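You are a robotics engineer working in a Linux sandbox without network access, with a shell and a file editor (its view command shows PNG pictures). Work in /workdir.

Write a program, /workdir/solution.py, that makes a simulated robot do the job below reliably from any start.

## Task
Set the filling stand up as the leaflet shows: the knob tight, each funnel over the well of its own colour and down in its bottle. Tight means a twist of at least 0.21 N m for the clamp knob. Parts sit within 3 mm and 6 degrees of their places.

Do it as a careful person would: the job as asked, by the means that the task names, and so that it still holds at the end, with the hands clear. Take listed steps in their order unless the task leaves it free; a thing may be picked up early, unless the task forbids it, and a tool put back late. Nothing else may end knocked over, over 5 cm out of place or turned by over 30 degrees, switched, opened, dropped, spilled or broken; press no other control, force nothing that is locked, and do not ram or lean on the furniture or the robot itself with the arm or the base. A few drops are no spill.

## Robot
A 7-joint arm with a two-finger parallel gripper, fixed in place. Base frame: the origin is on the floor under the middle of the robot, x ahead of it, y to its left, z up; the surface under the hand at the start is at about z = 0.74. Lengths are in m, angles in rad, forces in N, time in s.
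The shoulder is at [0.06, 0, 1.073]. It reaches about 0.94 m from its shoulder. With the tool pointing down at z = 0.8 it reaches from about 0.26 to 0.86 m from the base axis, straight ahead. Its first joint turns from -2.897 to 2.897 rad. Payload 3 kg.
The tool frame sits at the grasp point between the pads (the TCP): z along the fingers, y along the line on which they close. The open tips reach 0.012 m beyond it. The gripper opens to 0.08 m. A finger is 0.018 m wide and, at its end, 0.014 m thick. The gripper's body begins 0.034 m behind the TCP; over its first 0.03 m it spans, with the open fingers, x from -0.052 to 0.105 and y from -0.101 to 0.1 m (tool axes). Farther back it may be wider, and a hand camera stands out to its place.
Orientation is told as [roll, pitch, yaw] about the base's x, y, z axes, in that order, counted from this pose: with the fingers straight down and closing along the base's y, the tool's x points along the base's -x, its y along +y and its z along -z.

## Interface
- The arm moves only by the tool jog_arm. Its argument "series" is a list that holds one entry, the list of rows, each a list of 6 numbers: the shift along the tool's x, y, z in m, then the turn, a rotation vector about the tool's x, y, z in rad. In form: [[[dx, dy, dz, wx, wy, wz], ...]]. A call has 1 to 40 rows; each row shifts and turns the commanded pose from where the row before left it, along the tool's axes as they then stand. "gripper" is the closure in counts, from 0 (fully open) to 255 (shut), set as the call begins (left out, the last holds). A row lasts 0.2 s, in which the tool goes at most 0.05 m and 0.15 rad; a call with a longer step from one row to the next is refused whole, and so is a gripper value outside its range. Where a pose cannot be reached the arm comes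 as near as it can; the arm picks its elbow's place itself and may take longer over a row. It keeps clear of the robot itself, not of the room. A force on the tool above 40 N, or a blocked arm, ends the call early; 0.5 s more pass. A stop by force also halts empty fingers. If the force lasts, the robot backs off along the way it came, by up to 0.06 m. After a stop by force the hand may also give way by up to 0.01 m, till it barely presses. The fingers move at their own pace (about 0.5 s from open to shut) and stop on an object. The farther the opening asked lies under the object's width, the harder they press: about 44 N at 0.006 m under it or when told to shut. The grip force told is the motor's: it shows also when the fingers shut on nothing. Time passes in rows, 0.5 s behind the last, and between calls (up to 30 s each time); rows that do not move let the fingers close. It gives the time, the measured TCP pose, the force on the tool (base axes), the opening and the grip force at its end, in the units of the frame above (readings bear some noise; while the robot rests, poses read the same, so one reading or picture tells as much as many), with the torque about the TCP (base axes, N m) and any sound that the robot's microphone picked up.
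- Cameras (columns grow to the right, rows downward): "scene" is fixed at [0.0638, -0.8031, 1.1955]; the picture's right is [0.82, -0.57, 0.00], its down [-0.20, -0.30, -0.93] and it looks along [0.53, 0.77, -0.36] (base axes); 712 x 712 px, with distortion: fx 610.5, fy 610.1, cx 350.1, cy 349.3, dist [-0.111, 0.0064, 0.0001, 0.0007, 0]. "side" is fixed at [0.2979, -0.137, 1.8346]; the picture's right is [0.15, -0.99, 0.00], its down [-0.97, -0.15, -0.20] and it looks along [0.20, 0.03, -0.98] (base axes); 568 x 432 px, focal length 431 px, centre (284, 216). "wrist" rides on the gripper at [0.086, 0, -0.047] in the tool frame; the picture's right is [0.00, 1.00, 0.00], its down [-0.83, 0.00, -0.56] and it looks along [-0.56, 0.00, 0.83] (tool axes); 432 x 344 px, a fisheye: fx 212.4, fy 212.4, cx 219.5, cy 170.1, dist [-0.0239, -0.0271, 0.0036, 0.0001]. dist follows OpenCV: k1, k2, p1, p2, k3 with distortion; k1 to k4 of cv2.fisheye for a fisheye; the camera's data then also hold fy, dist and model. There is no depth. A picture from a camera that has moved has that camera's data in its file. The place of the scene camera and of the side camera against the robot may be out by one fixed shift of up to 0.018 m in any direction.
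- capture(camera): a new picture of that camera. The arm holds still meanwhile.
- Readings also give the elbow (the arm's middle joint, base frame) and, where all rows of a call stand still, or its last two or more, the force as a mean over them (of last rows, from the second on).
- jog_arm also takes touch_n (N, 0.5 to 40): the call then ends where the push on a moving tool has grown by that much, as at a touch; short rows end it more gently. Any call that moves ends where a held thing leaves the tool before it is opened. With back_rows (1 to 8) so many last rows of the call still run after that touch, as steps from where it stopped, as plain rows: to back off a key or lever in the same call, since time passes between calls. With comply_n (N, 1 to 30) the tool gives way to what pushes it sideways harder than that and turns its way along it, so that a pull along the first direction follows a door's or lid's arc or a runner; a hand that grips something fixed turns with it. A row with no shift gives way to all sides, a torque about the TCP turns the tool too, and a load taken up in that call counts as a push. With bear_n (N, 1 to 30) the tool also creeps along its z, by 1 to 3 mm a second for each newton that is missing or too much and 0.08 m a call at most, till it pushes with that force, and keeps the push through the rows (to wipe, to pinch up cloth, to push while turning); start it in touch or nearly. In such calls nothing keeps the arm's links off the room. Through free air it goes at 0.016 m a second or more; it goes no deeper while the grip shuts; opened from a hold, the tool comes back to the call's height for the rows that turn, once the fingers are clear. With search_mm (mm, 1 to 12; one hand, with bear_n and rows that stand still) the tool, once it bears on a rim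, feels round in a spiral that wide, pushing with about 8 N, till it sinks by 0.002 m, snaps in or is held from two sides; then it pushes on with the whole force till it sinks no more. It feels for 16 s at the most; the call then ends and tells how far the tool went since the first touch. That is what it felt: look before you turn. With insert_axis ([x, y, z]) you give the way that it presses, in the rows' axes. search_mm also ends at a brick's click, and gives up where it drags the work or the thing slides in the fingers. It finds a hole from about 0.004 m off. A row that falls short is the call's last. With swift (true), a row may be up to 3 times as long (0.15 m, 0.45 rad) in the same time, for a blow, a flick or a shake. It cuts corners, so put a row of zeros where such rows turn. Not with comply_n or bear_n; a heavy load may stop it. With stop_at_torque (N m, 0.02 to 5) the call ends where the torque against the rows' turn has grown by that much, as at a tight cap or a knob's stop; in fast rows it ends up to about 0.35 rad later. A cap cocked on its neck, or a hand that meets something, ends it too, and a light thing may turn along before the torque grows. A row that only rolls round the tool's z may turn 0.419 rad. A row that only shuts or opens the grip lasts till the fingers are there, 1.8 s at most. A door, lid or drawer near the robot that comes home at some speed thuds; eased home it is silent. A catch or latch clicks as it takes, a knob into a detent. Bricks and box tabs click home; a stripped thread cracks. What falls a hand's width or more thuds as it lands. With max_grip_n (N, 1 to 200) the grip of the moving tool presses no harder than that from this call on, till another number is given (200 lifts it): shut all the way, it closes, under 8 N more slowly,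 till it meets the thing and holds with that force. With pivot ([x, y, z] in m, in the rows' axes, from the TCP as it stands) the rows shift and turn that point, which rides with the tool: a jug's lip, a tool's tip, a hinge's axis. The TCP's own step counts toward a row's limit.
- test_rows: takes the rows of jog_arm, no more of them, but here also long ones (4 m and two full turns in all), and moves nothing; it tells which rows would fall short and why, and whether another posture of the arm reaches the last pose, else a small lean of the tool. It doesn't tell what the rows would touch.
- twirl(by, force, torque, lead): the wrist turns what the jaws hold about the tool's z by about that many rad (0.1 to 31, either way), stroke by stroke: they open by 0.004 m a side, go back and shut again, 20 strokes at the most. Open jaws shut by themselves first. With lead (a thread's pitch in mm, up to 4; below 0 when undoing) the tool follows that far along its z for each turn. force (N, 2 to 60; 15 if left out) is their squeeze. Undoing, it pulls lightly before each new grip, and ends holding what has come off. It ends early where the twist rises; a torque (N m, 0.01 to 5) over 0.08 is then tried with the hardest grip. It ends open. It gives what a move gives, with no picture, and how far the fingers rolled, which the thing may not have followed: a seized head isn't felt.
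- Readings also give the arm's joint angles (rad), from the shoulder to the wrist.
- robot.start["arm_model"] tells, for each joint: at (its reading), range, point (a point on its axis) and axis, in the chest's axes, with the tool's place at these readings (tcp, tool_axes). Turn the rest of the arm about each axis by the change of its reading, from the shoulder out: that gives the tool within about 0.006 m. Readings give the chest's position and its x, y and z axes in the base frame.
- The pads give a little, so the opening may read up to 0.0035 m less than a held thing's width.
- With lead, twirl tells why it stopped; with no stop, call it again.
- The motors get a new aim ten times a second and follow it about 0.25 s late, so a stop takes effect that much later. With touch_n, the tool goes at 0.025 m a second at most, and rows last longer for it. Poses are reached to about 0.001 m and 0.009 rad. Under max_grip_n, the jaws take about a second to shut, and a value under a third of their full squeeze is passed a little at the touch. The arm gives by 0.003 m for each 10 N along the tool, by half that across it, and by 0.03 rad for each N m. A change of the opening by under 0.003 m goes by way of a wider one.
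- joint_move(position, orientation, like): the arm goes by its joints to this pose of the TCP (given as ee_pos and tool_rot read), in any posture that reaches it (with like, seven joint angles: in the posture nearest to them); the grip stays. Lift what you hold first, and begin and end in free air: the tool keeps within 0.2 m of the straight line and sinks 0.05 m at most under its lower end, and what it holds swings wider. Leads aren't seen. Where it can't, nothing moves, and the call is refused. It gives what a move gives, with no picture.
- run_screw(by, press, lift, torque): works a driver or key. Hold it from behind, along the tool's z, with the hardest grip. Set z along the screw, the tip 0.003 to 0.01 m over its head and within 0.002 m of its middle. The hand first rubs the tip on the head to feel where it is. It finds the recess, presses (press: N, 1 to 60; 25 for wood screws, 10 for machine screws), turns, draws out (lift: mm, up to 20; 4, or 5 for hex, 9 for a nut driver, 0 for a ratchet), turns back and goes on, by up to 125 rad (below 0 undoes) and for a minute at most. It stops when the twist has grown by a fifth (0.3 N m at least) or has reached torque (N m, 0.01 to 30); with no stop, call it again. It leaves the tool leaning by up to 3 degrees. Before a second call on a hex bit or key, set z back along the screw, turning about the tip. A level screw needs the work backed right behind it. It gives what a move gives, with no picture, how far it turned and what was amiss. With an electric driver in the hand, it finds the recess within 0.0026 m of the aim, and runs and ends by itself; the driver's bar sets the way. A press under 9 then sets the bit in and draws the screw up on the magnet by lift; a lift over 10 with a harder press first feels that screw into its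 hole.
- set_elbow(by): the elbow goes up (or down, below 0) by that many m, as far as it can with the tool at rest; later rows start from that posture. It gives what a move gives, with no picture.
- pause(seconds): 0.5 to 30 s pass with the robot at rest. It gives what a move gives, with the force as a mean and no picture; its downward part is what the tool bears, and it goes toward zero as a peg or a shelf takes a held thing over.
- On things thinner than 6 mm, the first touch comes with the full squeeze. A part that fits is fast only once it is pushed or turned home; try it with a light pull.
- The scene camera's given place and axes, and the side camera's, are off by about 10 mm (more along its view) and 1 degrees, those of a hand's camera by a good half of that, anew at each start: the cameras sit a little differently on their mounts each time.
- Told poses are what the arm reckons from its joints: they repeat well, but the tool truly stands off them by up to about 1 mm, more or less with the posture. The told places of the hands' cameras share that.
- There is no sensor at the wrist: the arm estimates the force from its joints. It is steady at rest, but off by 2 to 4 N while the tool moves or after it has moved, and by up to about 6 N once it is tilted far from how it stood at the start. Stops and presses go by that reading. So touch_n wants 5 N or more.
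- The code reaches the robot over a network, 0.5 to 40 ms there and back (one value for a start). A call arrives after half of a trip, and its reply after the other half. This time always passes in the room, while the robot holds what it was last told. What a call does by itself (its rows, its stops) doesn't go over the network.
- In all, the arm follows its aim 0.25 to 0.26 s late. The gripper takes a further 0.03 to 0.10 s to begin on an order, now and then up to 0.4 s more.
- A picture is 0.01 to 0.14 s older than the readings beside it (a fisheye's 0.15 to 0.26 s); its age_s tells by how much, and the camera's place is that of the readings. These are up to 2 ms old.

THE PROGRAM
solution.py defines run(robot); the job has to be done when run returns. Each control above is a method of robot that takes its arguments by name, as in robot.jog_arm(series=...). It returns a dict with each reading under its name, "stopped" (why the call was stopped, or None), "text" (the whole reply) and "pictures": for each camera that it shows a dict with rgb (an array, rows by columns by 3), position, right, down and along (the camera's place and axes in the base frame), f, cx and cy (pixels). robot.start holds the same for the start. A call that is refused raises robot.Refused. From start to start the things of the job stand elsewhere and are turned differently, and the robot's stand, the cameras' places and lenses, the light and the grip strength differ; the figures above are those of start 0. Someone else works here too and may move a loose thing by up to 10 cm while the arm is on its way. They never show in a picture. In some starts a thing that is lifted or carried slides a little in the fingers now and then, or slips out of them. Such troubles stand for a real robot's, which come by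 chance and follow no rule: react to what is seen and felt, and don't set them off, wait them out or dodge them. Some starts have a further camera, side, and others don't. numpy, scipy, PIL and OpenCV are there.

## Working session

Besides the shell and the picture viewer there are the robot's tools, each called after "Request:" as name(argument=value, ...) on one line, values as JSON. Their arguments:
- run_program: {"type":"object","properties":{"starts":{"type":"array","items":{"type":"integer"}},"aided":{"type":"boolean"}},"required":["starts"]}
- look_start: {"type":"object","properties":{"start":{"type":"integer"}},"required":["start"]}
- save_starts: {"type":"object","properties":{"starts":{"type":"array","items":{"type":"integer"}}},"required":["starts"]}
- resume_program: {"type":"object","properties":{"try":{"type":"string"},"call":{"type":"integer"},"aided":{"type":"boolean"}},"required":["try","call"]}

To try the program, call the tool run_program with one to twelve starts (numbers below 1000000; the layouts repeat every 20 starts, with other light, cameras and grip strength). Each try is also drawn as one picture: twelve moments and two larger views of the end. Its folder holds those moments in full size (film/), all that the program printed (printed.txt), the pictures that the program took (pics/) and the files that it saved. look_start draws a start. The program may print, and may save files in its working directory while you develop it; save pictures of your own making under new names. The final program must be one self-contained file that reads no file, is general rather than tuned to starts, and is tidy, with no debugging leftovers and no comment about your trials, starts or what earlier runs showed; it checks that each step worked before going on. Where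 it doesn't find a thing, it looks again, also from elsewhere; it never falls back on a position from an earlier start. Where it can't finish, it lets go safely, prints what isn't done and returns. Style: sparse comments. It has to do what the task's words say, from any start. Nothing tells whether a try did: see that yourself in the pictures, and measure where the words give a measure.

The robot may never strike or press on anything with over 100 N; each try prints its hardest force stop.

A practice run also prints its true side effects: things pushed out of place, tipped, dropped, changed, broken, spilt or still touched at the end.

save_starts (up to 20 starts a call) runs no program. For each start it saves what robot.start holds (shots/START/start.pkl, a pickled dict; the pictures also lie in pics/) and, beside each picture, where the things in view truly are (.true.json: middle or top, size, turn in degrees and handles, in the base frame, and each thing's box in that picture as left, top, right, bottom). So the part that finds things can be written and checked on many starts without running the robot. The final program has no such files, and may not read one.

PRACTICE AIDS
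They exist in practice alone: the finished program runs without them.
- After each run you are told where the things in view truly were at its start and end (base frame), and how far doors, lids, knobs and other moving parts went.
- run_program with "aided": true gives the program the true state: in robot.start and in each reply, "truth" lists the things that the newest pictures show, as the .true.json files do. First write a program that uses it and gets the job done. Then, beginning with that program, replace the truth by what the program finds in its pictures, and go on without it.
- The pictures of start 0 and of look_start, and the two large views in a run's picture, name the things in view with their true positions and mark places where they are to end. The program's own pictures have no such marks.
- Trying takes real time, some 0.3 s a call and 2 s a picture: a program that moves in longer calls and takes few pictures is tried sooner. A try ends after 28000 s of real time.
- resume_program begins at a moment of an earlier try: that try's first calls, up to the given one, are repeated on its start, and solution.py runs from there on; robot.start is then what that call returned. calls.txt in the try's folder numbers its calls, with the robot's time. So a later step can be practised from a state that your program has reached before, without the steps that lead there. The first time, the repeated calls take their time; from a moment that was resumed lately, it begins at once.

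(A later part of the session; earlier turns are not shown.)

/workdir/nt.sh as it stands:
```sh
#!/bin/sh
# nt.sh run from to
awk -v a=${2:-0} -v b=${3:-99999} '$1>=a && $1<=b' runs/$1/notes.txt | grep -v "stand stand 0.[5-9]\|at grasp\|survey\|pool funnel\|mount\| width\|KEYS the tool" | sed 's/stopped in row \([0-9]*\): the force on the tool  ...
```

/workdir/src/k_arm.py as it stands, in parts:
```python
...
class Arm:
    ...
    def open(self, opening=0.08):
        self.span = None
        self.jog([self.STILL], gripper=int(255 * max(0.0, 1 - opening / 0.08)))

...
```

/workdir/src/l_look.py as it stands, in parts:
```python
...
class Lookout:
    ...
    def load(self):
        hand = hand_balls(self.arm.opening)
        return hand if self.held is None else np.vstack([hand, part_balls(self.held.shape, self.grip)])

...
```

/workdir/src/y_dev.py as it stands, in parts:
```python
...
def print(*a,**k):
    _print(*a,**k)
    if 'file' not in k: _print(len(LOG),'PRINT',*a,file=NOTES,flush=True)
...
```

Request:
run_program(starts=[53,54,55,56,57,58,59,60,61,62,63,64])

```text
start 53: the program ran to its end; ended at 1045 s after 580 calls; force stops 0; side effects: none; picture: runs/024_start53/film.png
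truly, at the start (base frame, m): filling stand middle [0.617, -0.002, 0.845], turned -7.0 degrees; funnel bridge middle [0.583, 0.22, 0.765], turned -90.0 degrees; open bottle middle [0.863, 0.302, 0.764], turned -82.0 degrees; filling funnel middle [0.852, -0.335, 0.78], turned -8.0 degrees; strainer cup middle [0.482, -0.344, 0.756], turned 54.0 degrees; open bottle middle [0.457, 0.229, 0.817], turned -171.0 degrees; filling funnel middle [0.647, -0.468, 0.78], turned 48.0 degrees; strainer cup middle [0.454, -0.246, 0.756], turned 44.0 degrees; clamp knob middle [0.717, -0.183, 0.749], turned -138.0 degrees; parts board middle [0.658, 0.22, 0.751], turned -90.0 degrees
truly, at the end (base frame, m): filling stand middle [0.616, -0.002, 0.845], turned -8.0 degrees; funnel bridge middle [0.617, -0.003, 0.932], turned 172.0 degrees; open bottle middle [0.551, 0.007, 0.83], turned 12.0 degrees; filling funnel middle [0.55, 0.006, 0.923], turned -97.0 degrees; strainer cup middle [0.55, 0.006, 0.961], turned 94.0 degrees; open bottle middle [0.684, -0.012, 0.83], turned 157.0 degrees; filling funnel middle [0.684, -0.012, 0.923], turned -123.0 degrees; strainer cup middle [0.684, -0.013, 0.961], turned 73.0 degrees; clamp knob middle [0.616, -0.002, 0.946], turned -178.0 degrees; leaflet middle [0.916, -0.068, 0.873], turned -94.0 degrees; parts board middle [0.658, 0.22, 0.751], turned -90.0 degrees; parts board middle [0.658, -0.32, 0.772], turned -90.0 degrees
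cpu 66 calls 580 t 1044

start 54: the program ran to its end; ended at 919 s after 523 calls; force stops 0; side effects: none; picture: runs/024_start54/film.png
truly, at the start (base frame, m): filling stand middle [0.618, 0.269, 0.845], turned -36.0 degrees; funnel bridge middle [0.683, 0.52, 0.765], turned -90.0 degrees; open bottle middle [0.571, 0.549, 0.817], turned 156.0 degrees; filling funnel middle [0.906, -0.008, 0.78], turned -55.0 degrees; strainer cup middle [0.85, -0.115, 0.763], turned -28.0 degrees; open bottle middle [0.812, 0.358, 0.817], turned 30.0 degrees; filling funnel middle [0.818, 0.132, 0.763], turned -160.0 degrees; strainer cup middle [0.697, -0.029, 0.764], turned 149.0 degrees; clamp knob middle [0.732, -0.148, 0.749], turned -23.0 degrees; parts board middle [0.75, -0.005, 0.772], turned -86.0 degrees
truly, at the end (base frame, m): filling stand middle [0.618, 0.269, 0.845], turned -36.0 degrees; funnel bridge middle [0.619, 0.268, 0.932], turned -35.0 degrees; open bottle middle [0.564, 0.307, 0.83], turned 127.0 degrees; filling funnel middle [0.563, 0.309, 0.923], turned 96.0 degrees; strainer cup middle [0.563, 0.309, 0.961], turned 32.0 degrees; open bottle middle [0.672, 0.23, 0.83], turned -10.0 degrees; filling funnel middle [0.673, 0.229, 0.923], turned -86.0 degrees; strainer cup middle [0.673, 0.228, 0.961], turned 170.0 degrees; clamp knob middle [0.618, 0.269, 0.946], turned -20.0 degrees; parts board middle [0.75, -0.005, 0.772], turned -86.0 degrees; leaflet middle [1.011, 0.264, 0.873], turned -85.0 degrees
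cpu 53 calls 523 t 919

start 55: the program ran to its end; ended at 1056 s after 613 calls; force stops 0; side effects: none; picture: runs/024_start55/film.png
truly, at the start (base frame, m): filling stand middle [0.658, -0.099, 0.845], turned -95.0 degrees; funnel bridge middle [0.564, 0.171, 0.765], turned -96.0 degrees; open bottle middle [0.833, 0.182, 0.817], turned -94.0 degrees; filling funnel middle [0.776, -0.523, 0.78], turned -38.0 degrees; strainer cup middle [0.485, -0.218, 0.756], turned 87.0 degrees; open bottle middle [0.694, 0.355, 0.764], turned -179.0 degrees; filling funnel middle [0.56, -0.533, 0.78], turned -133.0 degrees; strainer cup middle [0.616, -0.34, 0.764], turned -173.0 degrees; clamp knob middle [0.642, -0.248, 0.75], turned 132.0 degrees; parts board middle [0.639, 0.163, 0.751], turned -96.0 degrees
truly, at the end (base frame, m): filling stand middle [0.657, -0.099, 0.845], turned -95.0 degrees; funnel bridge middle [0.658, -0.099, 0.932], turned -95.0 degrees; open bottle middle [0.664, -0.031, 0.83], turned -147.0 degrees; filling funnel middle [0.664, -0.032, 0.923], turned -22.0 degrees; strainer cup middle [0.664, -0.031, 0.961], turned 114.0 degrees; open bottle middle [0.652, -0.168, 0.83], turned 152.0 degrees; filling funnel middle [0.651, -0.167, 0.923], turned -45.0 degrees; strainer cup middle [0.621, -0.35, 0.764], turned -173.0 degrees; clamp knob middle [0.657, -0.099, 0.946], turned 72.0 degrees; parts board middle [0.658, -0.37, 0.772], turned -90.0 degrees; leaflet middle [0.899, -0.109, 0.873], turned -90.0 degrees
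Trying again: the funnel seems to have moved
Trying again: the cup can't be placed as it is held
Stopped because there is no place for the cup. Not done: cup
cpu 70 calls 613 t 1056

start 56: the program ran to its end; ended at 1022 s after 571 calls; force stops 0; side effects: none; picture: runs/024_start56/film.png
truly, at the start (base frame, m): filling stand middle [0.417, 0.296, 0.845], turned 41.0 degrees; funnel bridge middle [0.279, 0.571, 0.765], turned -55.0 degrees; open bottle middle [0.48, 0.776, 0.764], turned -58.0 degrees; filling funnel middle [0.85, 0.142, 0.788], turned 157.0 degrees; strainer cup middle [0.587, 0.391, 0.756], turned -144.0 degrees; open bottle middle [0.51, 0.485, 0.817], turned -146.0 degrees; filling funnel middle [0.568, 0.575, 0.78], turned 67.0 degrees; strainer cup middle [0.775, 0.07, 0.764], turned -91.0 degrees; clamp knob middle [0.685, 0.445, 0.749], turned -129.0 degrees; parts board middle [0.34, 0.614, 0.751], turned -55.0 degrees
truly, at the end (base frame, m): filling stand middle [0.417, 0.296, 0.845], turned 41.0 degrees; funnel bridge middle [0.416, 0.296, 0.932], turned -139.0 degrees; open bottle middle [0.467, 0.339, 0.83], turned 172.0 degrees; filling funnel middle [0.365, 0.252, 0.923], turned -14.0 degrees; strainer cup middle [0.468, 0.34, 0.961], turned -135.0 degrees; open bottle middle [0.365, 0.253, 0.83], turned -137.0 degrees; filling funnel middle [0.468, 0.34, 0.923], turned -23.0 degrees; strainer cup middle [0.365, 0.252, 0.961], turned -62.0 degrees; clamp knob middle [0.417, 0.296, 0.946], turned -162.0 degrees
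cpu 69 calls 571 t 1022

start 57: the program ran to its end; ended at 1152 s after 634 calls; force stops 0; side effects: none; picture: runs/024_start57/film.png
truly, at the start (base frame, m): filling stand middle [0.5, -0.015, 0.845], turned -5.0 degrees; funnel bridge middle [0.539, 0.226, 0.765], turned -76.0 degrees; open bottle middle [0.803, 0.299, 0.764], turned -82.0 degrees; filling funnel middle [0.49, -0.403, 0.78], turned -73.0 degrees; strainer cup middle [0.551, -0.232, 0.764], turned -80.0 degrees; open bottle middle [0.779, 0.082, 0.764], turned -167.0 degrees; filling funnel middle [0.674, -0.413, 0.788], turned -86.0 degrees; strainer cup middle [0.582, -0.446, 0.761], turned -108.0 degrees; clamp knob middle [0.602, -0.151, 0.749], turned -8.0 degrees; parts board middle [0.612, 0.245, 0.751], turned -76.0 degrees
truly, at the end (base frame, m): filling stand middle [0.5, -0.016, 0.845], turned -5.0 degrees; funnel bridge middle [0.5, -0.015, 0.932], turned 175.0 degrees; open bottle middle [0.567, -0.022, 0.83], turned 57.0 degrees; filling funnel middle [0.432, -0.01, 0.923], turned 25.0 degrees; strainer cup middle [0.569, -0.021, 0.961], turned -53.0 degrees; open bottle middle [0.431, -0.01, 0.83], turned 116.0 degrees; filling funnel middle [0.568, -0.022, 0.923], turned -139.0 degrees; strainer cup middle [0.431, -0.01, 0.961], turned -76.0 degrees; clamp knob middle [0.5, -0.016, 0.946], turned -3.0 degrees
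cpu 87 calls 634 t 1152

start 58: the program ran to its end; ended at 886 s after 503 calls; force stops 0; side effects: none; picture: runs/024_start58/film.png
truly, at the start (base frame, m): filling stand middle [0.588, 0.018, 0.845], turned 106.0 degrees; funnel bridge middle [0.583, 0.27, 0.765], turned -90.0 degrees; open bottle middle [0.494, 0.28, 0.817], turned 172.0 degrees; filling funnel middle [0.654, -0.175, 0.788], turned -95.0 degrees; strainer cup middle [0.558, -0.152, 0.763], turned 32.0 degrees; open bottle middle [0.723, -0.073, 0.817], turned -101.0 degrees; filling funnel middle [0.86, -0.322, 0.78], turned -123.0 degrees; strainer cup middle [0.426, -0.173, 0.756], turned 70.0 degrees; clamp knob middle [0.611, -0.237, 0.757], turned -6.0 degrees; parts board middle [0.658, -0.27, 0.772], turned -90.0 degrees
truly, at the end (base frame, m): filling stand middle [0.588, 0.018, 0.845], turned 106.0 degrees; funnel bridge middle [0.588, 0.017, 0.932], turned -74.0 degrees; open bottle middle [0.57, 0.084, 0.83], turned -169.0 degrees; filling funnel middle [0.607, -0.048, 0.923], turned -80.0 degrees; strainer cup middle [0.606, -0.048, 0.961], turned 9.0 degrees; open bottle middle [0.607, -0.048, 0.83], turned -145.0 degrees; filling funnel middle [0.571, 0.083, 0.923], turned -170.0 degrees; strainer cup middle [0.57, 0.083, 0.961], turned 109.0 degrees; clamp knob middle [0.588, 0.018, 0.946], turned -3.0 degrees; parts board middle [0.658, 0.27, 0.751], turned -90.0 degrees; leaflet middle [0.9, -0.016, 0.873], turned -92.0 degrees
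cpu 52 calls 503 t 886

start 59: the program ran to its end; ended at 609 s after 311 calls; force stops 0; side effects: none; picture: runs/024_start59/film.png
truly, at the start (base frame, m): filling stand middle [0.54, 0.452, 0.845], turned 50.0 degrees; funnel bridge middle [0.309, 0.548, 0.765], turned -33.0 degrees; open bottle middle [0.314, 0.738, 0.825], turned -155.0 degrees; filling funnel middle [0.888, 0.335, 0.762], turned -49.0 degrees; strainer cup middle [0.796, 0.106, 0.763], turned -29.0 degrees; open bottle middle [0.697, 0.421, 0.817], turned 173.0 degrees; filling funnel middle [0.694, 0.141, 0.788], turned -135.0 degrees; strainer cup middle [0.573, 0.178, 0.756], turned -180.0 degrees; clamp knob middle [0.405, 0.343, 0.749], turned 162.0 degrees
truly, at the end (base frame, m): filling stand middle [0.54, 0.452, 0.845], turned 50.0 degrees; funnel bridge middle [0.541, 0.451, 0.932], turned -130.0 degrees; open bottle middle [0.496, 0.399, 0.83], turned 166.0 degrees; filling funnel middle [0.888, 0.335, 0.762], turned -49.0 degrees; strainer cup middle [0.796, 0.106, 0.763], turned -29.0 degrees; open bottle middle [0.583, 0.502, 0.83], turned 176.0 degrees; filling funnel middle [0.694, 0.141, 0.788], turned -135.0 degrees; strainer cup middle [0.573, 0.178, 0.756], turned -180.0 degrees; clamp knob middle [0.54, 0.452, 0.946], turned 130.0 degrees; parts board middle [0.762, 0.239, 0.772], turned -45.0 degrees; leaflet middle [0.782, 0.575, 0.873], turned -46.0 degrees
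Stopped because the funnel can't be grasped. Not done: funnel, cup
cpu 39 calls 311 t 610

start 60: the program ran to its end; ended at 952 s after 542 calls; force stops 0; side effects: none; picture: runs/024_start60/film.png
truly, at the start (base frame, m): filling stand middle [0.453, -0.059, 0.845], turned -82.0 degrees; funnel bridge middle [0.56, 0.225, 0.765], turned -58.0 degrees; open bottle middle [0.691, 0.324, 0.825], turned 180.0 degrees; filling funnel middle [0.487, -0.265, 0.78], turned -7.0 degrees; strainer cup middle [0.686, -0.211, 0.764], turned -169.0 degrees; open bottle middle [0.599, -0.011, 0.817], turned -26.0 degrees; filling funnel middle [0.425, -0.385, 0.78], turned -104.0 degrees; strainer cup middle [0.675, -0.351, 0.764], turned 74.0 degrees; clamp knob middle [0.833, -0.348, 0.749], turned 130.0 degrees; parts board middle [0.658, -0.32, 0.772], turned -90.0 degrees
truly, at the end (base frame, m): filling stand middle [0.453, -0.059, 0.845], turned -82.0 degrees; funnel bridge middle [0.453, -0.058, 0.932], turned -80.0 degrees; open bottle middle [0.463, -0.128, 0.83], turned 122.0 degrees; filling funnel middle [0.442, 0.008, 0.923], turned -47.0 degrees; strainer cup middle [0.463, -0.125, 0.961], turned -176.0 degrees; open bottle middle [0.444, 0.008, 0.83], turned -5.0 degrees; filling funnel middle [0.464, -0.125, 0.923], turned -147.0 degrees; strainer cup middle [0.443, 0.008, 0.961], turned 100.0 degrees; clamp knob middle [0.453, -0.059, 0.946], turned -6.0 degrees; parts board middle [0.624, 0.264, 0.751], turned -58.0 degrees
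cpu 53 calls 542 t 952

start 61: the program ran to its end; ended at 1143 s after 679 calls; force stops 0; side effects: none; picture: runs/024_start61/film.png
truly, at the start (base frame, m): filling stand middle [0.705, -0.074, 0.845], turned -98.0 degrees; funnel bridge middle [0.566, 0.21, 0.765], turned -98.0 degrees; open bottle middle [0.854, 0.29, 0.764], turned 84.0 degrees; filling funnel middle [0.82, -0.39, 0.762], turned 71.0 degrees; strainer cup middle [0.488, -0.149, 0.756], turned 66.0 degrees; open bottle middle [0.57, 0.0, 0.817], turned 150.0 degrees; filling funnel middle [0.466, -0.313, 0.78], turned 58.0 degrees; strainer cup middle [0.562, -0.384, 0.764], turned 84.0 degrees; clamp knob middle [0.614, -0.504, 0.749], turned 83.0 degrees; parts board middle [0.64, 0.199, 0.751], turned -98.0 degrees
truly, at the end (base frame, m): filling stand middle [0.705, -0.074, 0.845], turned -98.0 degrees; funnel bridge middle [0.704, -0.074, 0.932], turned -98.0 degrees; open bottle middle [0.696, -0.141, 0.83], turned -157.0 degrees; filling funnel middle [0.714, -0.007, 0.923], turned -43.0 degrees; strainer cup middle [0.714, -0.007, 0.961], turned 75.0 degrees; open bottle middle [0.713, -0.006, 0.83], turned 149.0 degrees; filling funnel middle [0.696, -0.142, 0.923], turned -97.0 degrees; strainer cup middle [0.696, -0.142, 0.961], turned 110.0 degrees; clamp knob middle [0.705, -0.074, 0.946], turned 71.0 degrees; leaflet middle [0.917, -0.056, 0.873], turned -92.0 degrees; parts board middle [0.659, -0.354, 0.772], turned -86.0 degrees
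Trying again: the funnel seems to have moved
cpu 86 calls 679 t 1143

start 62: the program ran to its end; ended at 1083 s after 635 calls; force stops 0; side effects: none; picture: runs/024_start62/film.png
truly, at the start (base frame, m): filling stand middle [0.565, 0.524, 0.845], turned -7.0 degrees; funnel bridge middle [0.327, 0.639, 0.765], turned -45.0 degrees; open bottle middle [0.229, 0.784, 0.817], turned -76.0 degrees; filling funnel middle [0.861, 0.245, 0.763], turned -150.0 degrees; strainer cup middle [0.497, 0.277, 0.756], turned -73.0 degrees; open bottle middle [0.45, 0.774, 0.825], turned 32.0 degrees; filling funnel middle [0.727, 0.361, 0.788], turned 73.0 degrees; strainer cup middle [0.695, 0.116, 0.756], turned 89.0 degrees; clamp knob middle [0.428, 0.372, 0.749], turned 176.0 degrees
truly, at the end (base frame, m): filling stand middle [0.565, 0.524, 0.845], turned -7.0 degrees; funnel bridge middle [0.564, 0.524, 0.932], turned -7.0 degrees; open bottle middle [0.499, 0.532, 0.83], turned -147.0 degrees; filling funnel middle [0.498, 0.532, 0.923], turned 82.0 degrees; strainer cup middle [0.498, 0.532, 0.961], turned -52.0 degrees; open bottle middle [0.633, 0.516, 0.83], turned 103.0 degrees; filling funnel middle [0.633, 0.515, 0.923], turned 85.0 degrees; strainer cup middle [0.633, 0.516, 0.961], turned 131.0 degrees; clamp knob middle [0.565, 0.524, 0.946], turned 141.0 degrees; leaflet middle [0.732, 0.715, 0.873], turned -44.0 degrees; parts board middle [0.38, 0.692, 0.751], turned -45.0 degrees; parts board middle [0.762, 0.31, 0.772], turned -45.0 degrees
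Trying again: the funnel seems to have moved
cpu 70 calls 635 t 1083

start 63: the program ran to its end; ended at 934 s after 532 calls; force stops 0; side effects: filler bottle0 broken; picture: runs/024_start63/film.png
truly, at the start (base frame, m): filling stand middle [0.308, 0.553, 0.845], turned 137.0 degrees; funnel bridge middle [0.115, 0.78, 0.765], turned -45.0 degrees; open bottle middle [0.228, 0.776, 0.825], turned 25.0 degrees; filling funnel middle [0.547, 0.306, 0.788], turned -151.0 degrees; strainer cup middle [0.429, 0.621, 0.756], turned 49.0 degrees; open bottle middle [0.098, 0.487, 0.817], turned -179.0 degrees; filling funnel middle [0.694, 0.533, 0.78], turned -64.0 degrees; strainer cup middle [0.432, 0.32, 0.756], turned 75.0 degrees; clamp knob middle [0.595, 0.472, 0.757], turned 11.0 degrees; parts board middle [0.55, 0.451, 0.772], turned -45.0 degrees
truly, at the end (base frame, m): filling stand middle [0.308, 0.553, 0.845], turned 137.0 degrees; funnel bridge middle [0.308, 0.553, 0.932], turned -43.0 degrees; open bottle middle [0.259, 0.598, 0.83], turned 47.0 degrees; filling funnel middle [0.358, 0.506, 0.923], turned -121.0 degrees; strainer cup middle [0.259, 0.599, 0.961], turned 60.0 degrees; open bottle middle [0.358, 0.506, 0.83], turned 150.0 degrees; filling funnel middle [0.259, 0.599, 0.923], turned 48.0 degrees; strainer cup middle [0.358, 0.506, 0.961], turned 94.0 degrees; clamp knob middle [0.308, 0.553, 0.946], turned 0.0 degrees; parts board middle [0.168, 0.833, 0.751], turned -45.0 degrees; leaflet middle [0.55, 0.797, 0.873], turned -44.0 degrees
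Trying again: the knob seems to have moved
cpu 56 calls 532 t 934

start 64: the program ran to its end; ended at 956 s after 550 calls; force stops 0; side effects: filler bottle1 broken; picture: runs/024_start64/film.png
truly, at the start (base frame, m): filling stand middle [0.563, -0.163, 0.845], turned 159.0 degrees; funnel bridge middle [0.583, 0.12, 0.765], turned -90.0 degrees; open bottle middle [0.449, 0.158, 0.817], turned -54.0 degrees; filling funnel middle [0.719, -0.59, 0.78], turned -66.0 degrees; strainer cup middle [0.419, -0.407, 0.756], turned -43.0 degrees; open bottle middle [0.729, 0.119, 0.825], turned -179.0 degrees; filling funnel middle [0.63, -0.382, 0.788], turned 130.0 degrees; strainer cup middle [0.608, -0.508, 0.764], turned 169.0 degrees; clamp knob middle [0.732, -0.155, 0.749], turned 47.0 degrees
truly, at the end (base frame, m): filling stand middle [0.563, -0.164, 0.845], turned 159.0 degrees; funnel bridge middle [0.562, -0.163, 0.932], turned 159.0 degrees; open bottle middle [0.627, -0.186, 0.83], turned -92.0 degrees; filling funnel middle [0.626, -0.186, 0.923], turned -43.0 degrees; strainer cup middle [0.625, -0.186, 0.961], turned -12.0 degrees; open bottle middle [0.498, -0.139, 0.83], turned -176.0 degrees; filling funnel middle [0.5, -0.138, 0.923], turned -168.0 degrees; strainer cup middle [0.5, -0.138, 0.961], turned -168.0 degrees; clamp knob middle [0.563, -0.164, 0.946], turned -6.0 degrees; parts board middle [0.658, -0.42, 0.772], turned -90.0 degrees
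cpu 57 calls 550 t 956
```

```bash
cd /workdir; cat t43.py; cat calls.py; for r in 024_start63 024_start64; do grep -n -i "crack\|sound\|heard\|KEYS" runs/$r/notes.txt | head; done; diff <(sed -n '/def shut/,/def hand/p' bak/src_v5/k_arm.py) <(sed -n '/def shut/,/def hand/p' src/k_arm.py); grep -n "shut\|GRIP\|squeeze" bak/src_v5/*.py
```

```text
import glob,pickle,sys,re
for f in sorted(glob.glob('runs/01[4-9]*/log.pkl')+glob.glob('runs/0[2-9]*/log.pkl')):
    if len(sys.argv)>1 and sys.argv[1] not in f: continue
    D=pickle.load(open(f,'rb')); L=D['log']; s=''
    for i,(n,kw,r) in enumerate(L):
        if not isinstance(r,dict): continue
        if r.get('heard') and r['heard'] not in('click',): s+=' HEARD %s@%d'%(r['heard'],i+1)
        if kw.get('gripper')==255 and kw.get('max_grip_n')!=6 and (0.02<r['gripper_width']<0.028 or 0.04<r['gripper_width']<0.049):
            s+=' | %.1f %s>%.0fN'%(r['gripper_width']*1000,kw.get('max_grip_n'),r['finger_force'])
    print(f[5:-8],s[:200])
from dev import *
D=pickle.load(open(glob.glob('runs/%s/log.pkl'%sys.argv[1])[0],'rb'))
for i in range(int(sys.argv[2]),int(sys.argv[3])+1):
    n,kw,r=D['log'][i-1]
    k={a:(len(b[0]) if a=='series' else b) for a,b in kw.items() if a not in('like','position','orientation')}
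    if isinstance(r,str): print(i,n,k,'REFUSED',r[:200]); continue
    print(i,n,k,r.get('ee_pos'),r.get('tool_rot'),'F',r.get('wrist_force'),r.get('gripper_width'),(r.get('stopped') or '')[:90],r.get('heard',''))
30:127 KEYS heard=crack
32:139 KEYS heard=crack
127:436 KEYS the tool went since the first touch=[-0.0012, 0.0002, -0.0088]
1c1
<     def shut(self, force):
---
>     def shut(self):
7c7,8
<         self.jog([self.STILL], gripper=255, max_grip_n=force)
---
>         self.jog([self.STILL], gripper=255, max_grip_n=34)
>         self.span = self.opening
bak/src_v5/k_arm.py:65:    def shut(self, force):
bak/src_v5/k_arm.py:66:        """Closes gently till the pads touch, and only then squeezes."""
bak/src_v5/m_job.py:7:GRIP, GLASS_GRIP, TIGHT = 30, 18, 0.3
bak/src_v5/m_job.py:52:        arm.shut(GLASS_GRIP if part.shape.clear else GRIP)
bak/src_v5/m_job.py:203:        arm.shut(34)
```

```bash
cd /workdir; python3 calls.py 024_start63 120 130; python3 calls.py 024_start64 60 66;  grep -n "crack" runs/024_start64/notes.txt; python3 t43.py 024; python3 t43.py 023; python3 t43.py 022
```

```text
120 jog_arm {'series': 13, 'touch_n': 9} [0.2293, 0.7746, 0.933] [0.0, -0.121, 1.342] F [2.3, 1.7, 3.0] 0.0479  
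121 pause {'seconds': 0.5} [0.2293, 0.7746, 0.9332] [0.0, -0.121, 1.342] F [2.3, 1.4, 2.9] 0.0479  
122 capture {'camera': 'wrist'} None None F None None  
123 jog_arm {'series': 9, 'touch_n': 9} [0.2295, 0.777, 0.8935] [0.0, -0.121, 1.342] F [-1.1, 1.6, -0.1] 0.0479  
124 jog_arm {'series': 1, 'gripper': 255, 'max_grip_n': 6} [0.2295, 0.777, 0.8937] [0.0, -0.121, 1.342] F [-1.3, 1.6, 0.3] 0.0256  
125 jog_arm {'series': 1, 'gripper': 255, 'max_grip_n': 6} [0.2295, 0.777, 0.8937] [0.0, -0.121, 1.342] F [-1.2, 1.6, 0.2] 0.0256  
126 jog_arm {'series': 1, 'gripper': 255, 'max_grip_n': 34} [0.2295, 0.777, 0.8937] [0.0, -0.121, 1.342] F [-1.1, 1.4, 0.3] 0.0236  
127 jog_arm {'series': 6, 'touch_n': 12} [0.2296, 0.7763, 0.914] [0.0, -0.121, 1.342] F [-0.2, 1.7, 1.5] 0.0226  crack
128 jog_arm {'series': 17, 'touch_n': 20} [0.2276, 0.7715, 0.995] [0.0, -0.119, 1.342] F [0.2, 2.6, 0.3] 0.0226  
129 pause {'seconds': 0.5} [0.2276, 0.7716, 0.9946] [0.0, -0.12, 1.34] F [-0.2, 2.6, 0.4] 0.0226  
130 capture {'camera': 'wrist'} None None F None None  
60 pause {'seconds': 0.5} [0.4786, 0.154, 0.9395] [0.0, 0.0, 3.004] F [-2.4, 2.1, 1.6] 0.08  
61 capture {'camera': 'wrist'} None None F None None  
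62 joint_move {} [0.4536, 0.1445, 0.9403] [-0.003, 0.0, 1.955] F [-0.3, 2.1, 0.8] 0.08  
63 joint_move {} [0.4283, 0.1345, 0.9396] [-0.002, 0.005, 0.911] F [-0.9, 1.0, 0.3] 0.08  
64 pause {'seconds': 0.5} [0.4285, 0.1348, 0.9395] [-0.002, 0.005, 0.913] F [-1.7, 1.1, 0.3] 0.08  
65 capture {'camera': 'wrist'} None None F None None  
66 joint_move {} [0.434, 0.1615, 0.94] [0.0, -0.002, -0.136] F [-0.9, -0.7, 0.5] 0.08  
32:139 KEYS heard=crack
024_start53  | 43.6 34>29N | 23.6 34>29N | 23.2 34>31N
024_start54  | 24.0 34>23N | 23.8 34>24N
024_start55  | 23.3 34>27N | 23.8 34>32N
024_start56  | 45.2 34>20N | 24.6 34>20N | 24.4 34>20N
024_start57  | 46.0 34>21N | 24.6 34>21N | 23.6 34>19N
024_start58  | 23.4 34>28N | 24.6 34>25N
024_start59  | 24.5 34>18N | 24.7 34>18N
024_start60  | 24.4 34>26N | 24.5 34>27N
024_start61  | 44.6 34>32N | 24.1 34>29N | 23.8 34>28N
024_start62  | 23.7 34>25N | 24.4 34>22N
024_start63  | 23.8 34>30N | 23.6 34>28N HEARD crack@127
024_start64  | 23.5 34>33N HEARD crack@139 | 22.2 34>31N
023_start38  | 24.2 18>15N | 25.1 18>15N
023_start39  | 24.6 18>16N | 24.4 18>15N
023_start40  | 25.0 18>18N | 25.0 18>15N
023_start41  | 46.1 18>15N | 24.9 18>16N | 24.9 18>16N
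023_start42  | 24.1 18>17N | 24.5 18>17N | 24.6 18>18N
023_start43  | 24.8 18>16N | 24.1 18>15N
023_start45  | 24.2 18>18N | 24.6 18>18N
023_start46  | 24.8 18>15N | 25.2 18>14N
023_start47  | 44.6 18>15N | 25.0 18>15N | 25.2 18>15N
023_start49  | 24.3 18>15N | 25.0 18>16N | 25.0 18>16N
023_start51  | 23.8 18>16N | 25.0 18>16N
023_start52  | 45.7 18>18N | 24.8 18>17N | 25.0 18>18N
022_start30  | 24.8 18>15N | 25.1 18>15N
022_start33  | 45.8 18>16N | 24.8 18>16N | 25.2 18>16N
022_start34  | 24.2 18>16N | 24.2 18>17N
022_start35  | 24.5 18>16N | 24.0 18>16N
022_start36  | 45.6 18>18N | 24.8 18>18N | 24.8 18>16N
022_start37  | 46.6 18>16N | 24.8 18>17N | 24.1 18>17N
022_start44  | 24.4 18>17N | 24.4 18>15N
022_start48  | 44.2 18>16N | 25.0 18>17N | 24.2 18>15N
```

```bash
cd /workdir; python3 t43.py _start | grep -v "^02[2-4]"; python3 calls.py 024_start64 134 141; python3 - <<'E'
import pickle
for run,a,b in (('024_start63',123,129),('024_start64',134,141)):
    D=pickle.load(open(f'runs/{run}/log.pkl','rb'))
    for i in range(a,b):
        n,kw,r=D['log'][i-1]; print(i,n,r.get('finger_force'),r.get('gripper_width'),r.get('t'),r.get('heard'))
    print(D['log'][a+3][2]['text'])
E
```

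```text
014_start5  | 24.1 30>23N | 24.1 30>23N | 24.1 30>24N | 23.5 30>28N | 24.5 30>24N | 24.5 30>24N | 24.5 30>24N | 23.5 30>24N | 24.5 30>25N | 24.5 30>25N | 24.5 30>24N | 23.5 30>24N | 24.5 30>24N
014_start6  | 24.1 30>23N | 24.3 30>24N
015_start0  | 24.4 30>25N | 24.6 30>26N
015_start5  | 24.1 30>23N | 23.5 30>25N
015_start6  | 24.1 30>23N | 24.0 30>27N
015_start9  | 24.1 30>28N | 24.5 30>28N
016_start0  | 24.2 30>26N | 24.4 30>25N
016_start5  | 23.5 30>23N | 24.5 30>24N | 23.5 30>25N
016_start6  | 24.3 30>24N | 24.5 30>24N
016_start9  | 23.4 30>28N | 24.5 30>28N
018_start20  | 23.5 30>34N | 24.4 30>33N
018_start21  | 45.5 30>22N | 24.7 30>23N | 24.5 30>23N
018_start27  | 44.6 30>28N | 24.3 30>28N | 24.3 30>29N
018_start29  | 23.5 30>23N | 45.4 30>23N | 24.6 30>25N | 24.6 30>24N
019_start22  | 24.1 30>22N | 23.8 30>22N HEARD thud@421 HEARD thud@518
019_start23  | 24.1 30>25N | 23.1 30>26N
019_start24  HEARD crack@76 | 22.1 30>31N | 24.1 30>31N
019_start28  | 43.2 30>25N | 43.2 30>25N | 43.5 30>26N | 43.2 30>26N | 43.2 30>26N | 43.2 30>26N | 42.9 30>25N | 43.2 30>26N | 43.2 30>26N | 42.6 30>26N | 42.6 30>26N | 43.2 30>25N
019_start31  | 23.1 30>27N | 23.9 30>27N HEARD thud@188
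019_start32  | 45.1 30>28N | 24.4 30>28N | 24.4 30>28N
134 pause {'seconds': 0.5} [0.7305, 0.1194, 0.9306] [-0.005, -0.002, 0.178] F [0.6, 1.3, 1.7] 0.0484  
135 capture {'camera': 'wrist'} None None F None None  
136 jog_arm {'series': 10, 'touch_n': 9} [0.7299, 0.1191, 0.8894] [0.0, 0.002, 0.172] F [-0.3, 0.3, 1.6] 0.0484  
137 jog_arm {'series': 1, 'gripper': 255, 'max_grip_n': 6} [0.7299, 0.1191, 0.8894] [0.0, 0.002, 0.172] F [0.2, 0.4, 0.9] 0.0254  
138 jog_arm {'series': 1, 'gripper': 255, 'max_grip_n': 6} [0.7299, 0.1191, 0.8894] [0.0, 0.002, 0.172] F [0.2, 0.3, 0.9] 0.0254  
139 jog_arm {'series': 1, 'gripper': 255, 'max_grip_n': 34} [0.7299, 0.1192, 0.8896] [0.0, 0.002, 0.172] F [1.1, 0.3, 1.3] 0.0222  crack
140 jog_arm {'series': 5, 'touch_n': 12} [0.7297, 0.1191, 0.91] [0.0, 0.002, 0.172] F [0.0, 1.1, 1.5] 0.0222  
141 jog_arm {'series': 16, 'touch_n': 20} [0.7293, 0.1185, 0.9896] [0.0, 0.0, 0.181] F [-0.6, 1.7, -0.5] 0.0222  
123 jog_arm 0.1 0.0479 175.4 None
124 jog_arm 7.8 0.0256 177.7 None
125 jog_arm 7.5 0.0256 178.4 None
126 jog_arm 27.7 0.0236 179.7 None
127 jog_arm 29.9 0.0226 181.4 crack
128 jog_arm 29.9 0.0226 185.3 None
t: 181.4
ee_pos: [0.2296, 0.7763, 0.914]
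tool_rot: [0.0, -0.121, 1.342]
wrist_force: [-0.2, 1.7, 1.5]
torque: [-0.15, 0.09, -0.06]
gripper_width: 0.0226
finger_force: 29.9
joint angles: [1.349, 0.913, 0.01, 1.105, -0.014, 1.004, 0.021]
elbow: [0.125, 0.2931, 1.2009]
joints allow a turn about the tool's z of: [2.269, -3.84]
chest position: [-0.0, 0.0001, 1.0731]
chest axes: [[1.0, 0.0, 0.0], [0.0, 1.0, 0.0], [0.0, 0.0, 1.0]]
heard: crack
134 pause 0.0 0.0484 186.8 None
135 capture None None None None
136 jog_arm 0.1 0.0484 189.5 None
137 jog_arm 6.8 0.0254 191.8 None
138 jog_arm 6.7 0.0254 192.6 None
139 jog_arm 30.9 0.0222 193.8 crack
140 jog_arm 31.1 0.0222 195.3 None
t: 192.6
ee_pos: [0.7299, 0.1191, 0.8894]
tool_rot: [0.0, 0.002, 0.172]
wrist_force: [0.2, 0.3, 0.9]
mean force: [0.12, 0.36, 0.84]
torque: [-0.21, -0.12, 0.33]
gripper_width: 0.0254
finger_force: 6.7
joint angles: [0.164, 0.607, 0.014, 1.676, -0.01, 0.859, 0.009]
elbow: [0.3051, 0.0422, 1.2849]
joints allow a turn about the tool's z of: [2.443, -4.014]
chest position: [0.0, 0.0, 1.073]
chest axes: [[1.0, 0.0, 0.0], [0.0, 1.0, 0.0], [0.0, 0.0, 1.0]]
```

```bash
cd /workdir; ./nt.sh 024_start55 480 700 170; python3 calls.py 024_start55 585 613
```

```text
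482 confirm funnel 0.81 at[0.651 -0.167 0.923] t0.0; (2.2mm 0.0deg)
482 sits funnel [0.27 -0.81 -0.45] 4.269e-06
493 confirm funnel 0.86 at[0.776 -0.522 0.78] t0.0; (2.1mm 0.6deg)
493 plan 1.004 0.0995 31.94 [-1.36 1.09 75.77]
498 approach funnel 0.86 at[0.776 -0.523 0.78] t0.0; 0.825 0.9668 (0.2mm 0.0deg)
501 approach funnel 0.86 at[0.776 -0.523 0.78] t0.0; 0.8181 0.8927 (0.2mm 0.0deg)
509 held funnel 0.7238 0.7442 0.02036 [-2.32 0.32 0.41] (2.5mm 0.3deg)
513 held funnel 0.6185 0.6326 0.01419 [-2.89 -0.03 1.1] (3.5mm 0.9deg)
516 held funnel 0.6088 0.6227 0.01393 [-3.24 -0.02 1.2] (3.9mm 0.9deg)
517 over funnel 0.86 at[0.663 -0.032 0.988] t0.3; [-0.03 -0.05 65.18]
518 down 0.001479 [-0.7 -0.9 -0.2] touch 35
529 confirm funnel 0.79 at[0.663 -0.032 0.923] t0.0; (0.4mm 0.0deg)
529 sits funnel [0.49 0.2 -0.32] 4.83e-06
540 confirm cup 0.76 at[0.485 -0.217 0.756] t0.0; (3.0mm 4.5deg)
540 plan 0.1198 0.066 0 [0.0 0.0 33.6]
544 approach cup 0.76 at[0.485 -0.217 0.756] t0.0; 0.7238 0.9934 (0.1mm 0.0deg)
547 approach cup 0.78 at[0.485 -0.217 0.756] t0.0; 0.8107 0.9933 (0.3mm 0.0deg)
555 held cup 0.7518 0.7691 0.01724 [-1.81 0.26 0.98] (2.1mm 0.0deg)
559 held cup 0.6739 0.6979 0.02395 [-1.73 0.3 0.82] (2.0mm 0.2deg)
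562 held cup 0.7044 0.7234 0.01904 [-1.77 0.34 0.96] (2.0mm 0.0deg)
563 over cup 0.76 at[0.663 -0.031 0.993] t0.4; [0.08 -0.5 30.95]
564 down -0.000451 [-0.9 0.2 -1.0] touch 20
578 confirm cup 0.78 at[0.664 -0.031 0.961] t0.0; (1.5mm 0.0deg)
578 sits cup [0.1 0.55 -0.86] 5.332e-06
589 confirm cup 0.81 at[0.616 -0.339 0.764] t0.0; (2.6mm 3.9deg)
589 plan 0.5126 0.066 16.5 [-0.37 1.12 35.7]
595 approach cup 0.83 at[0.616 -0.339 0.764] t0.0; 0.8447 0.9934 (0.2mm 0.0deg)
598 approach cup 0.80 at[0.616 -0.339 0.764] t0.0; 0.7322 0.9935 (0.1mm 0.0deg)
606 held cup 0.6204 0.7614 0.1409 [-7.82 0.16 -9.59] (12.0mm 4.4deg)
610 held cup 0.6489 0.7334 0.06962 [-8.3 -0.5 -8.83] (11.6mm 5.0deg)
610 PRINT Trying again: the cup can't be placed as it is held
610 PRINT Stopped because there is no place for the cup. Not done: cup
613 PRINT cpu 70 calls 613 t 1056
585 pause {'seconds': 0.5} [0.5877, -0.3401, 0.8938] [0.0, 0.002, -0.026] F [-0.6, -0.6, -3.9] 0.0773  
586 capture {'camera': 'wrist'} None None F None None  
587 joint_move {} [0.5797, -0.2882, 0.8808] [0.307, -0.176, -1.623] F [-1.2, -1.0, -1.3] 0.0773  
588 pause {'seconds': 0.5} [0.5796, -0.2882, 0.8807] [0.306, -0.176, -1.622] F [-1.6, -1.5, -1.3] 0.0773  
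589 capture {'camera': 'wrist'} None None F None None  
590 joint_move {} [0.6168, -0.34, 0.9316] [-0.009, -0.068, 0.108] F [-0.8, 0.2, -2.4] 0.0773  
591 joint_move {} [0.6195, -0.3494, 1.0226] [0.003, -0.288, 1.89] F [0.4, -1.2, -2.4] 0.0773  
592 joint_move {} [0.6201, -0.3494, 0.8825] [0.005, -0.29, 1.888] F [-0.1, -2.0, -2.2] 0.0773  
593 jog_arm {'series': 1, 'gripper': 10} [0.62, -0.3492, 0.8825] [0.005, -0.288, 1.888] F [-2.3, -1.4, -1.4] 0.0773  
594 pause {'seconds': 0.5} [0.62, -0.3492, 0.8825] [0.005, -0.288, 1.888] F [-2.3, -1.5, -1.0] 0.0773  
595 capture {'camera': 'wrist'} None None F None None  
596 jog_arm {'series': 13, 'touch_n': 9} [0.617, -0.3396, 0.8224] [-0.004, -0.292, 1.892] F [-1.4, -1.4, -1.2] 0.0773  
597 pause {'seconds': 0.5} [0.6169, -0.3397, 0.8227] [-0.005, -0.292, 1.892] F [-1.0, -2.3, -1.2] 0.0773  
598 capture {'camera': 'wrist'} None None F None None  
599 jog_arm {'series': 9, 'touch_n': 9} [0.615, -0.3381, 0.7831] [0.0, -0.284, 1.897] F [-1.1, -2.3, -1.9] 0.0773  
600 jog_arm {'series': 1, 'gripper': 255, 'max_grip_n': 6} [0.6151, -0.3382, 0.7832] [0.0, -0.284, 1.897] F [-2.0, -0.7, -2.4] 0.0538  
601 jog_arm {'series': 1, 'gripper': 255, 'max_grip_n': 6} [0.6151, -0.3381, 0.7832] [0.0, -0.284, 1.897] F [-2.0, -0.8, -2.1] 0.0538  
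602 jog_arm {'series': 1, 'gripper': 255, 'max_grip_n': 34} [0.6151, -0.3381, 0.7832] [0.0, -0.284, 1.897] F [-2.3, -0.9, -2.4] 0.053  
603 jog_arm {'series': 6, 'touch_n': 12} [0.6153, -0.3383, 0.8032] [0.0, -0.286, 1.888] F [-1.7, -0.6, -4.0] 0.053  
604 jog_arm {'series': 18, 'touch_n': 20} [0.6197, -0.3485, 0.8832] [0.002, -0.293, 1.895] F [-1.3, -0.5, -2.1] 0.053  
605 pause {'seconds': 0.5} [0.6198, -0.3485, 0.8833] [0.002, -0.291, 1.895] F [-1.7, -0.9, -2.6] 0.053  
606 capture {'camera': 'wrist'} None None F None None  
607 jog_arm {'series': 2, 'touch_n': 9} [0.6194, -0.3489, 0.9091] [0.002, -0.291, 1.895] F [-1.7, -1.3, -3.3] 0.053  
608 pause {'seconds': 0.5} [0.6194, -0.3487, 0.9088] [0.002, -0.291, 1.895] F [-1.8, -1.4, -2.6] 0.053  
609 capture {'camera': 'wrist'} None None F None None  
610 jog_arm {'series': 2, 'touch_n': 9} [0.6202, -0.3481, 0.8826] [0.002, -0.293, 1.895] F [-1.9, -2.2, -2.4] 0.053  
611 jog_arm {'series': 29, 'touch_n': 7} [0.62, -0.3489, 0.7829] [0.002, -0.291, 1.895] F [-0.8, -0.4, -2.6] 0.053 stopped in row 23: the force on the tool changed by as much as was asked; the commanded po 
612 jog_arm {'series': 1, 'gripper': 0} [0.6201, -0.3489, 0.7828] [0.002, -0.291, 1.895] F [-0.8, -0.1, -2.4] 0.0799  
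613 jog_arm {'series': 3, 'touch_n': 9} [0.6197, -0.3486, 0.843] [0.002, -0.291, 1.895] F [-2.3, -0.6, -2.0] 0.0799  
```

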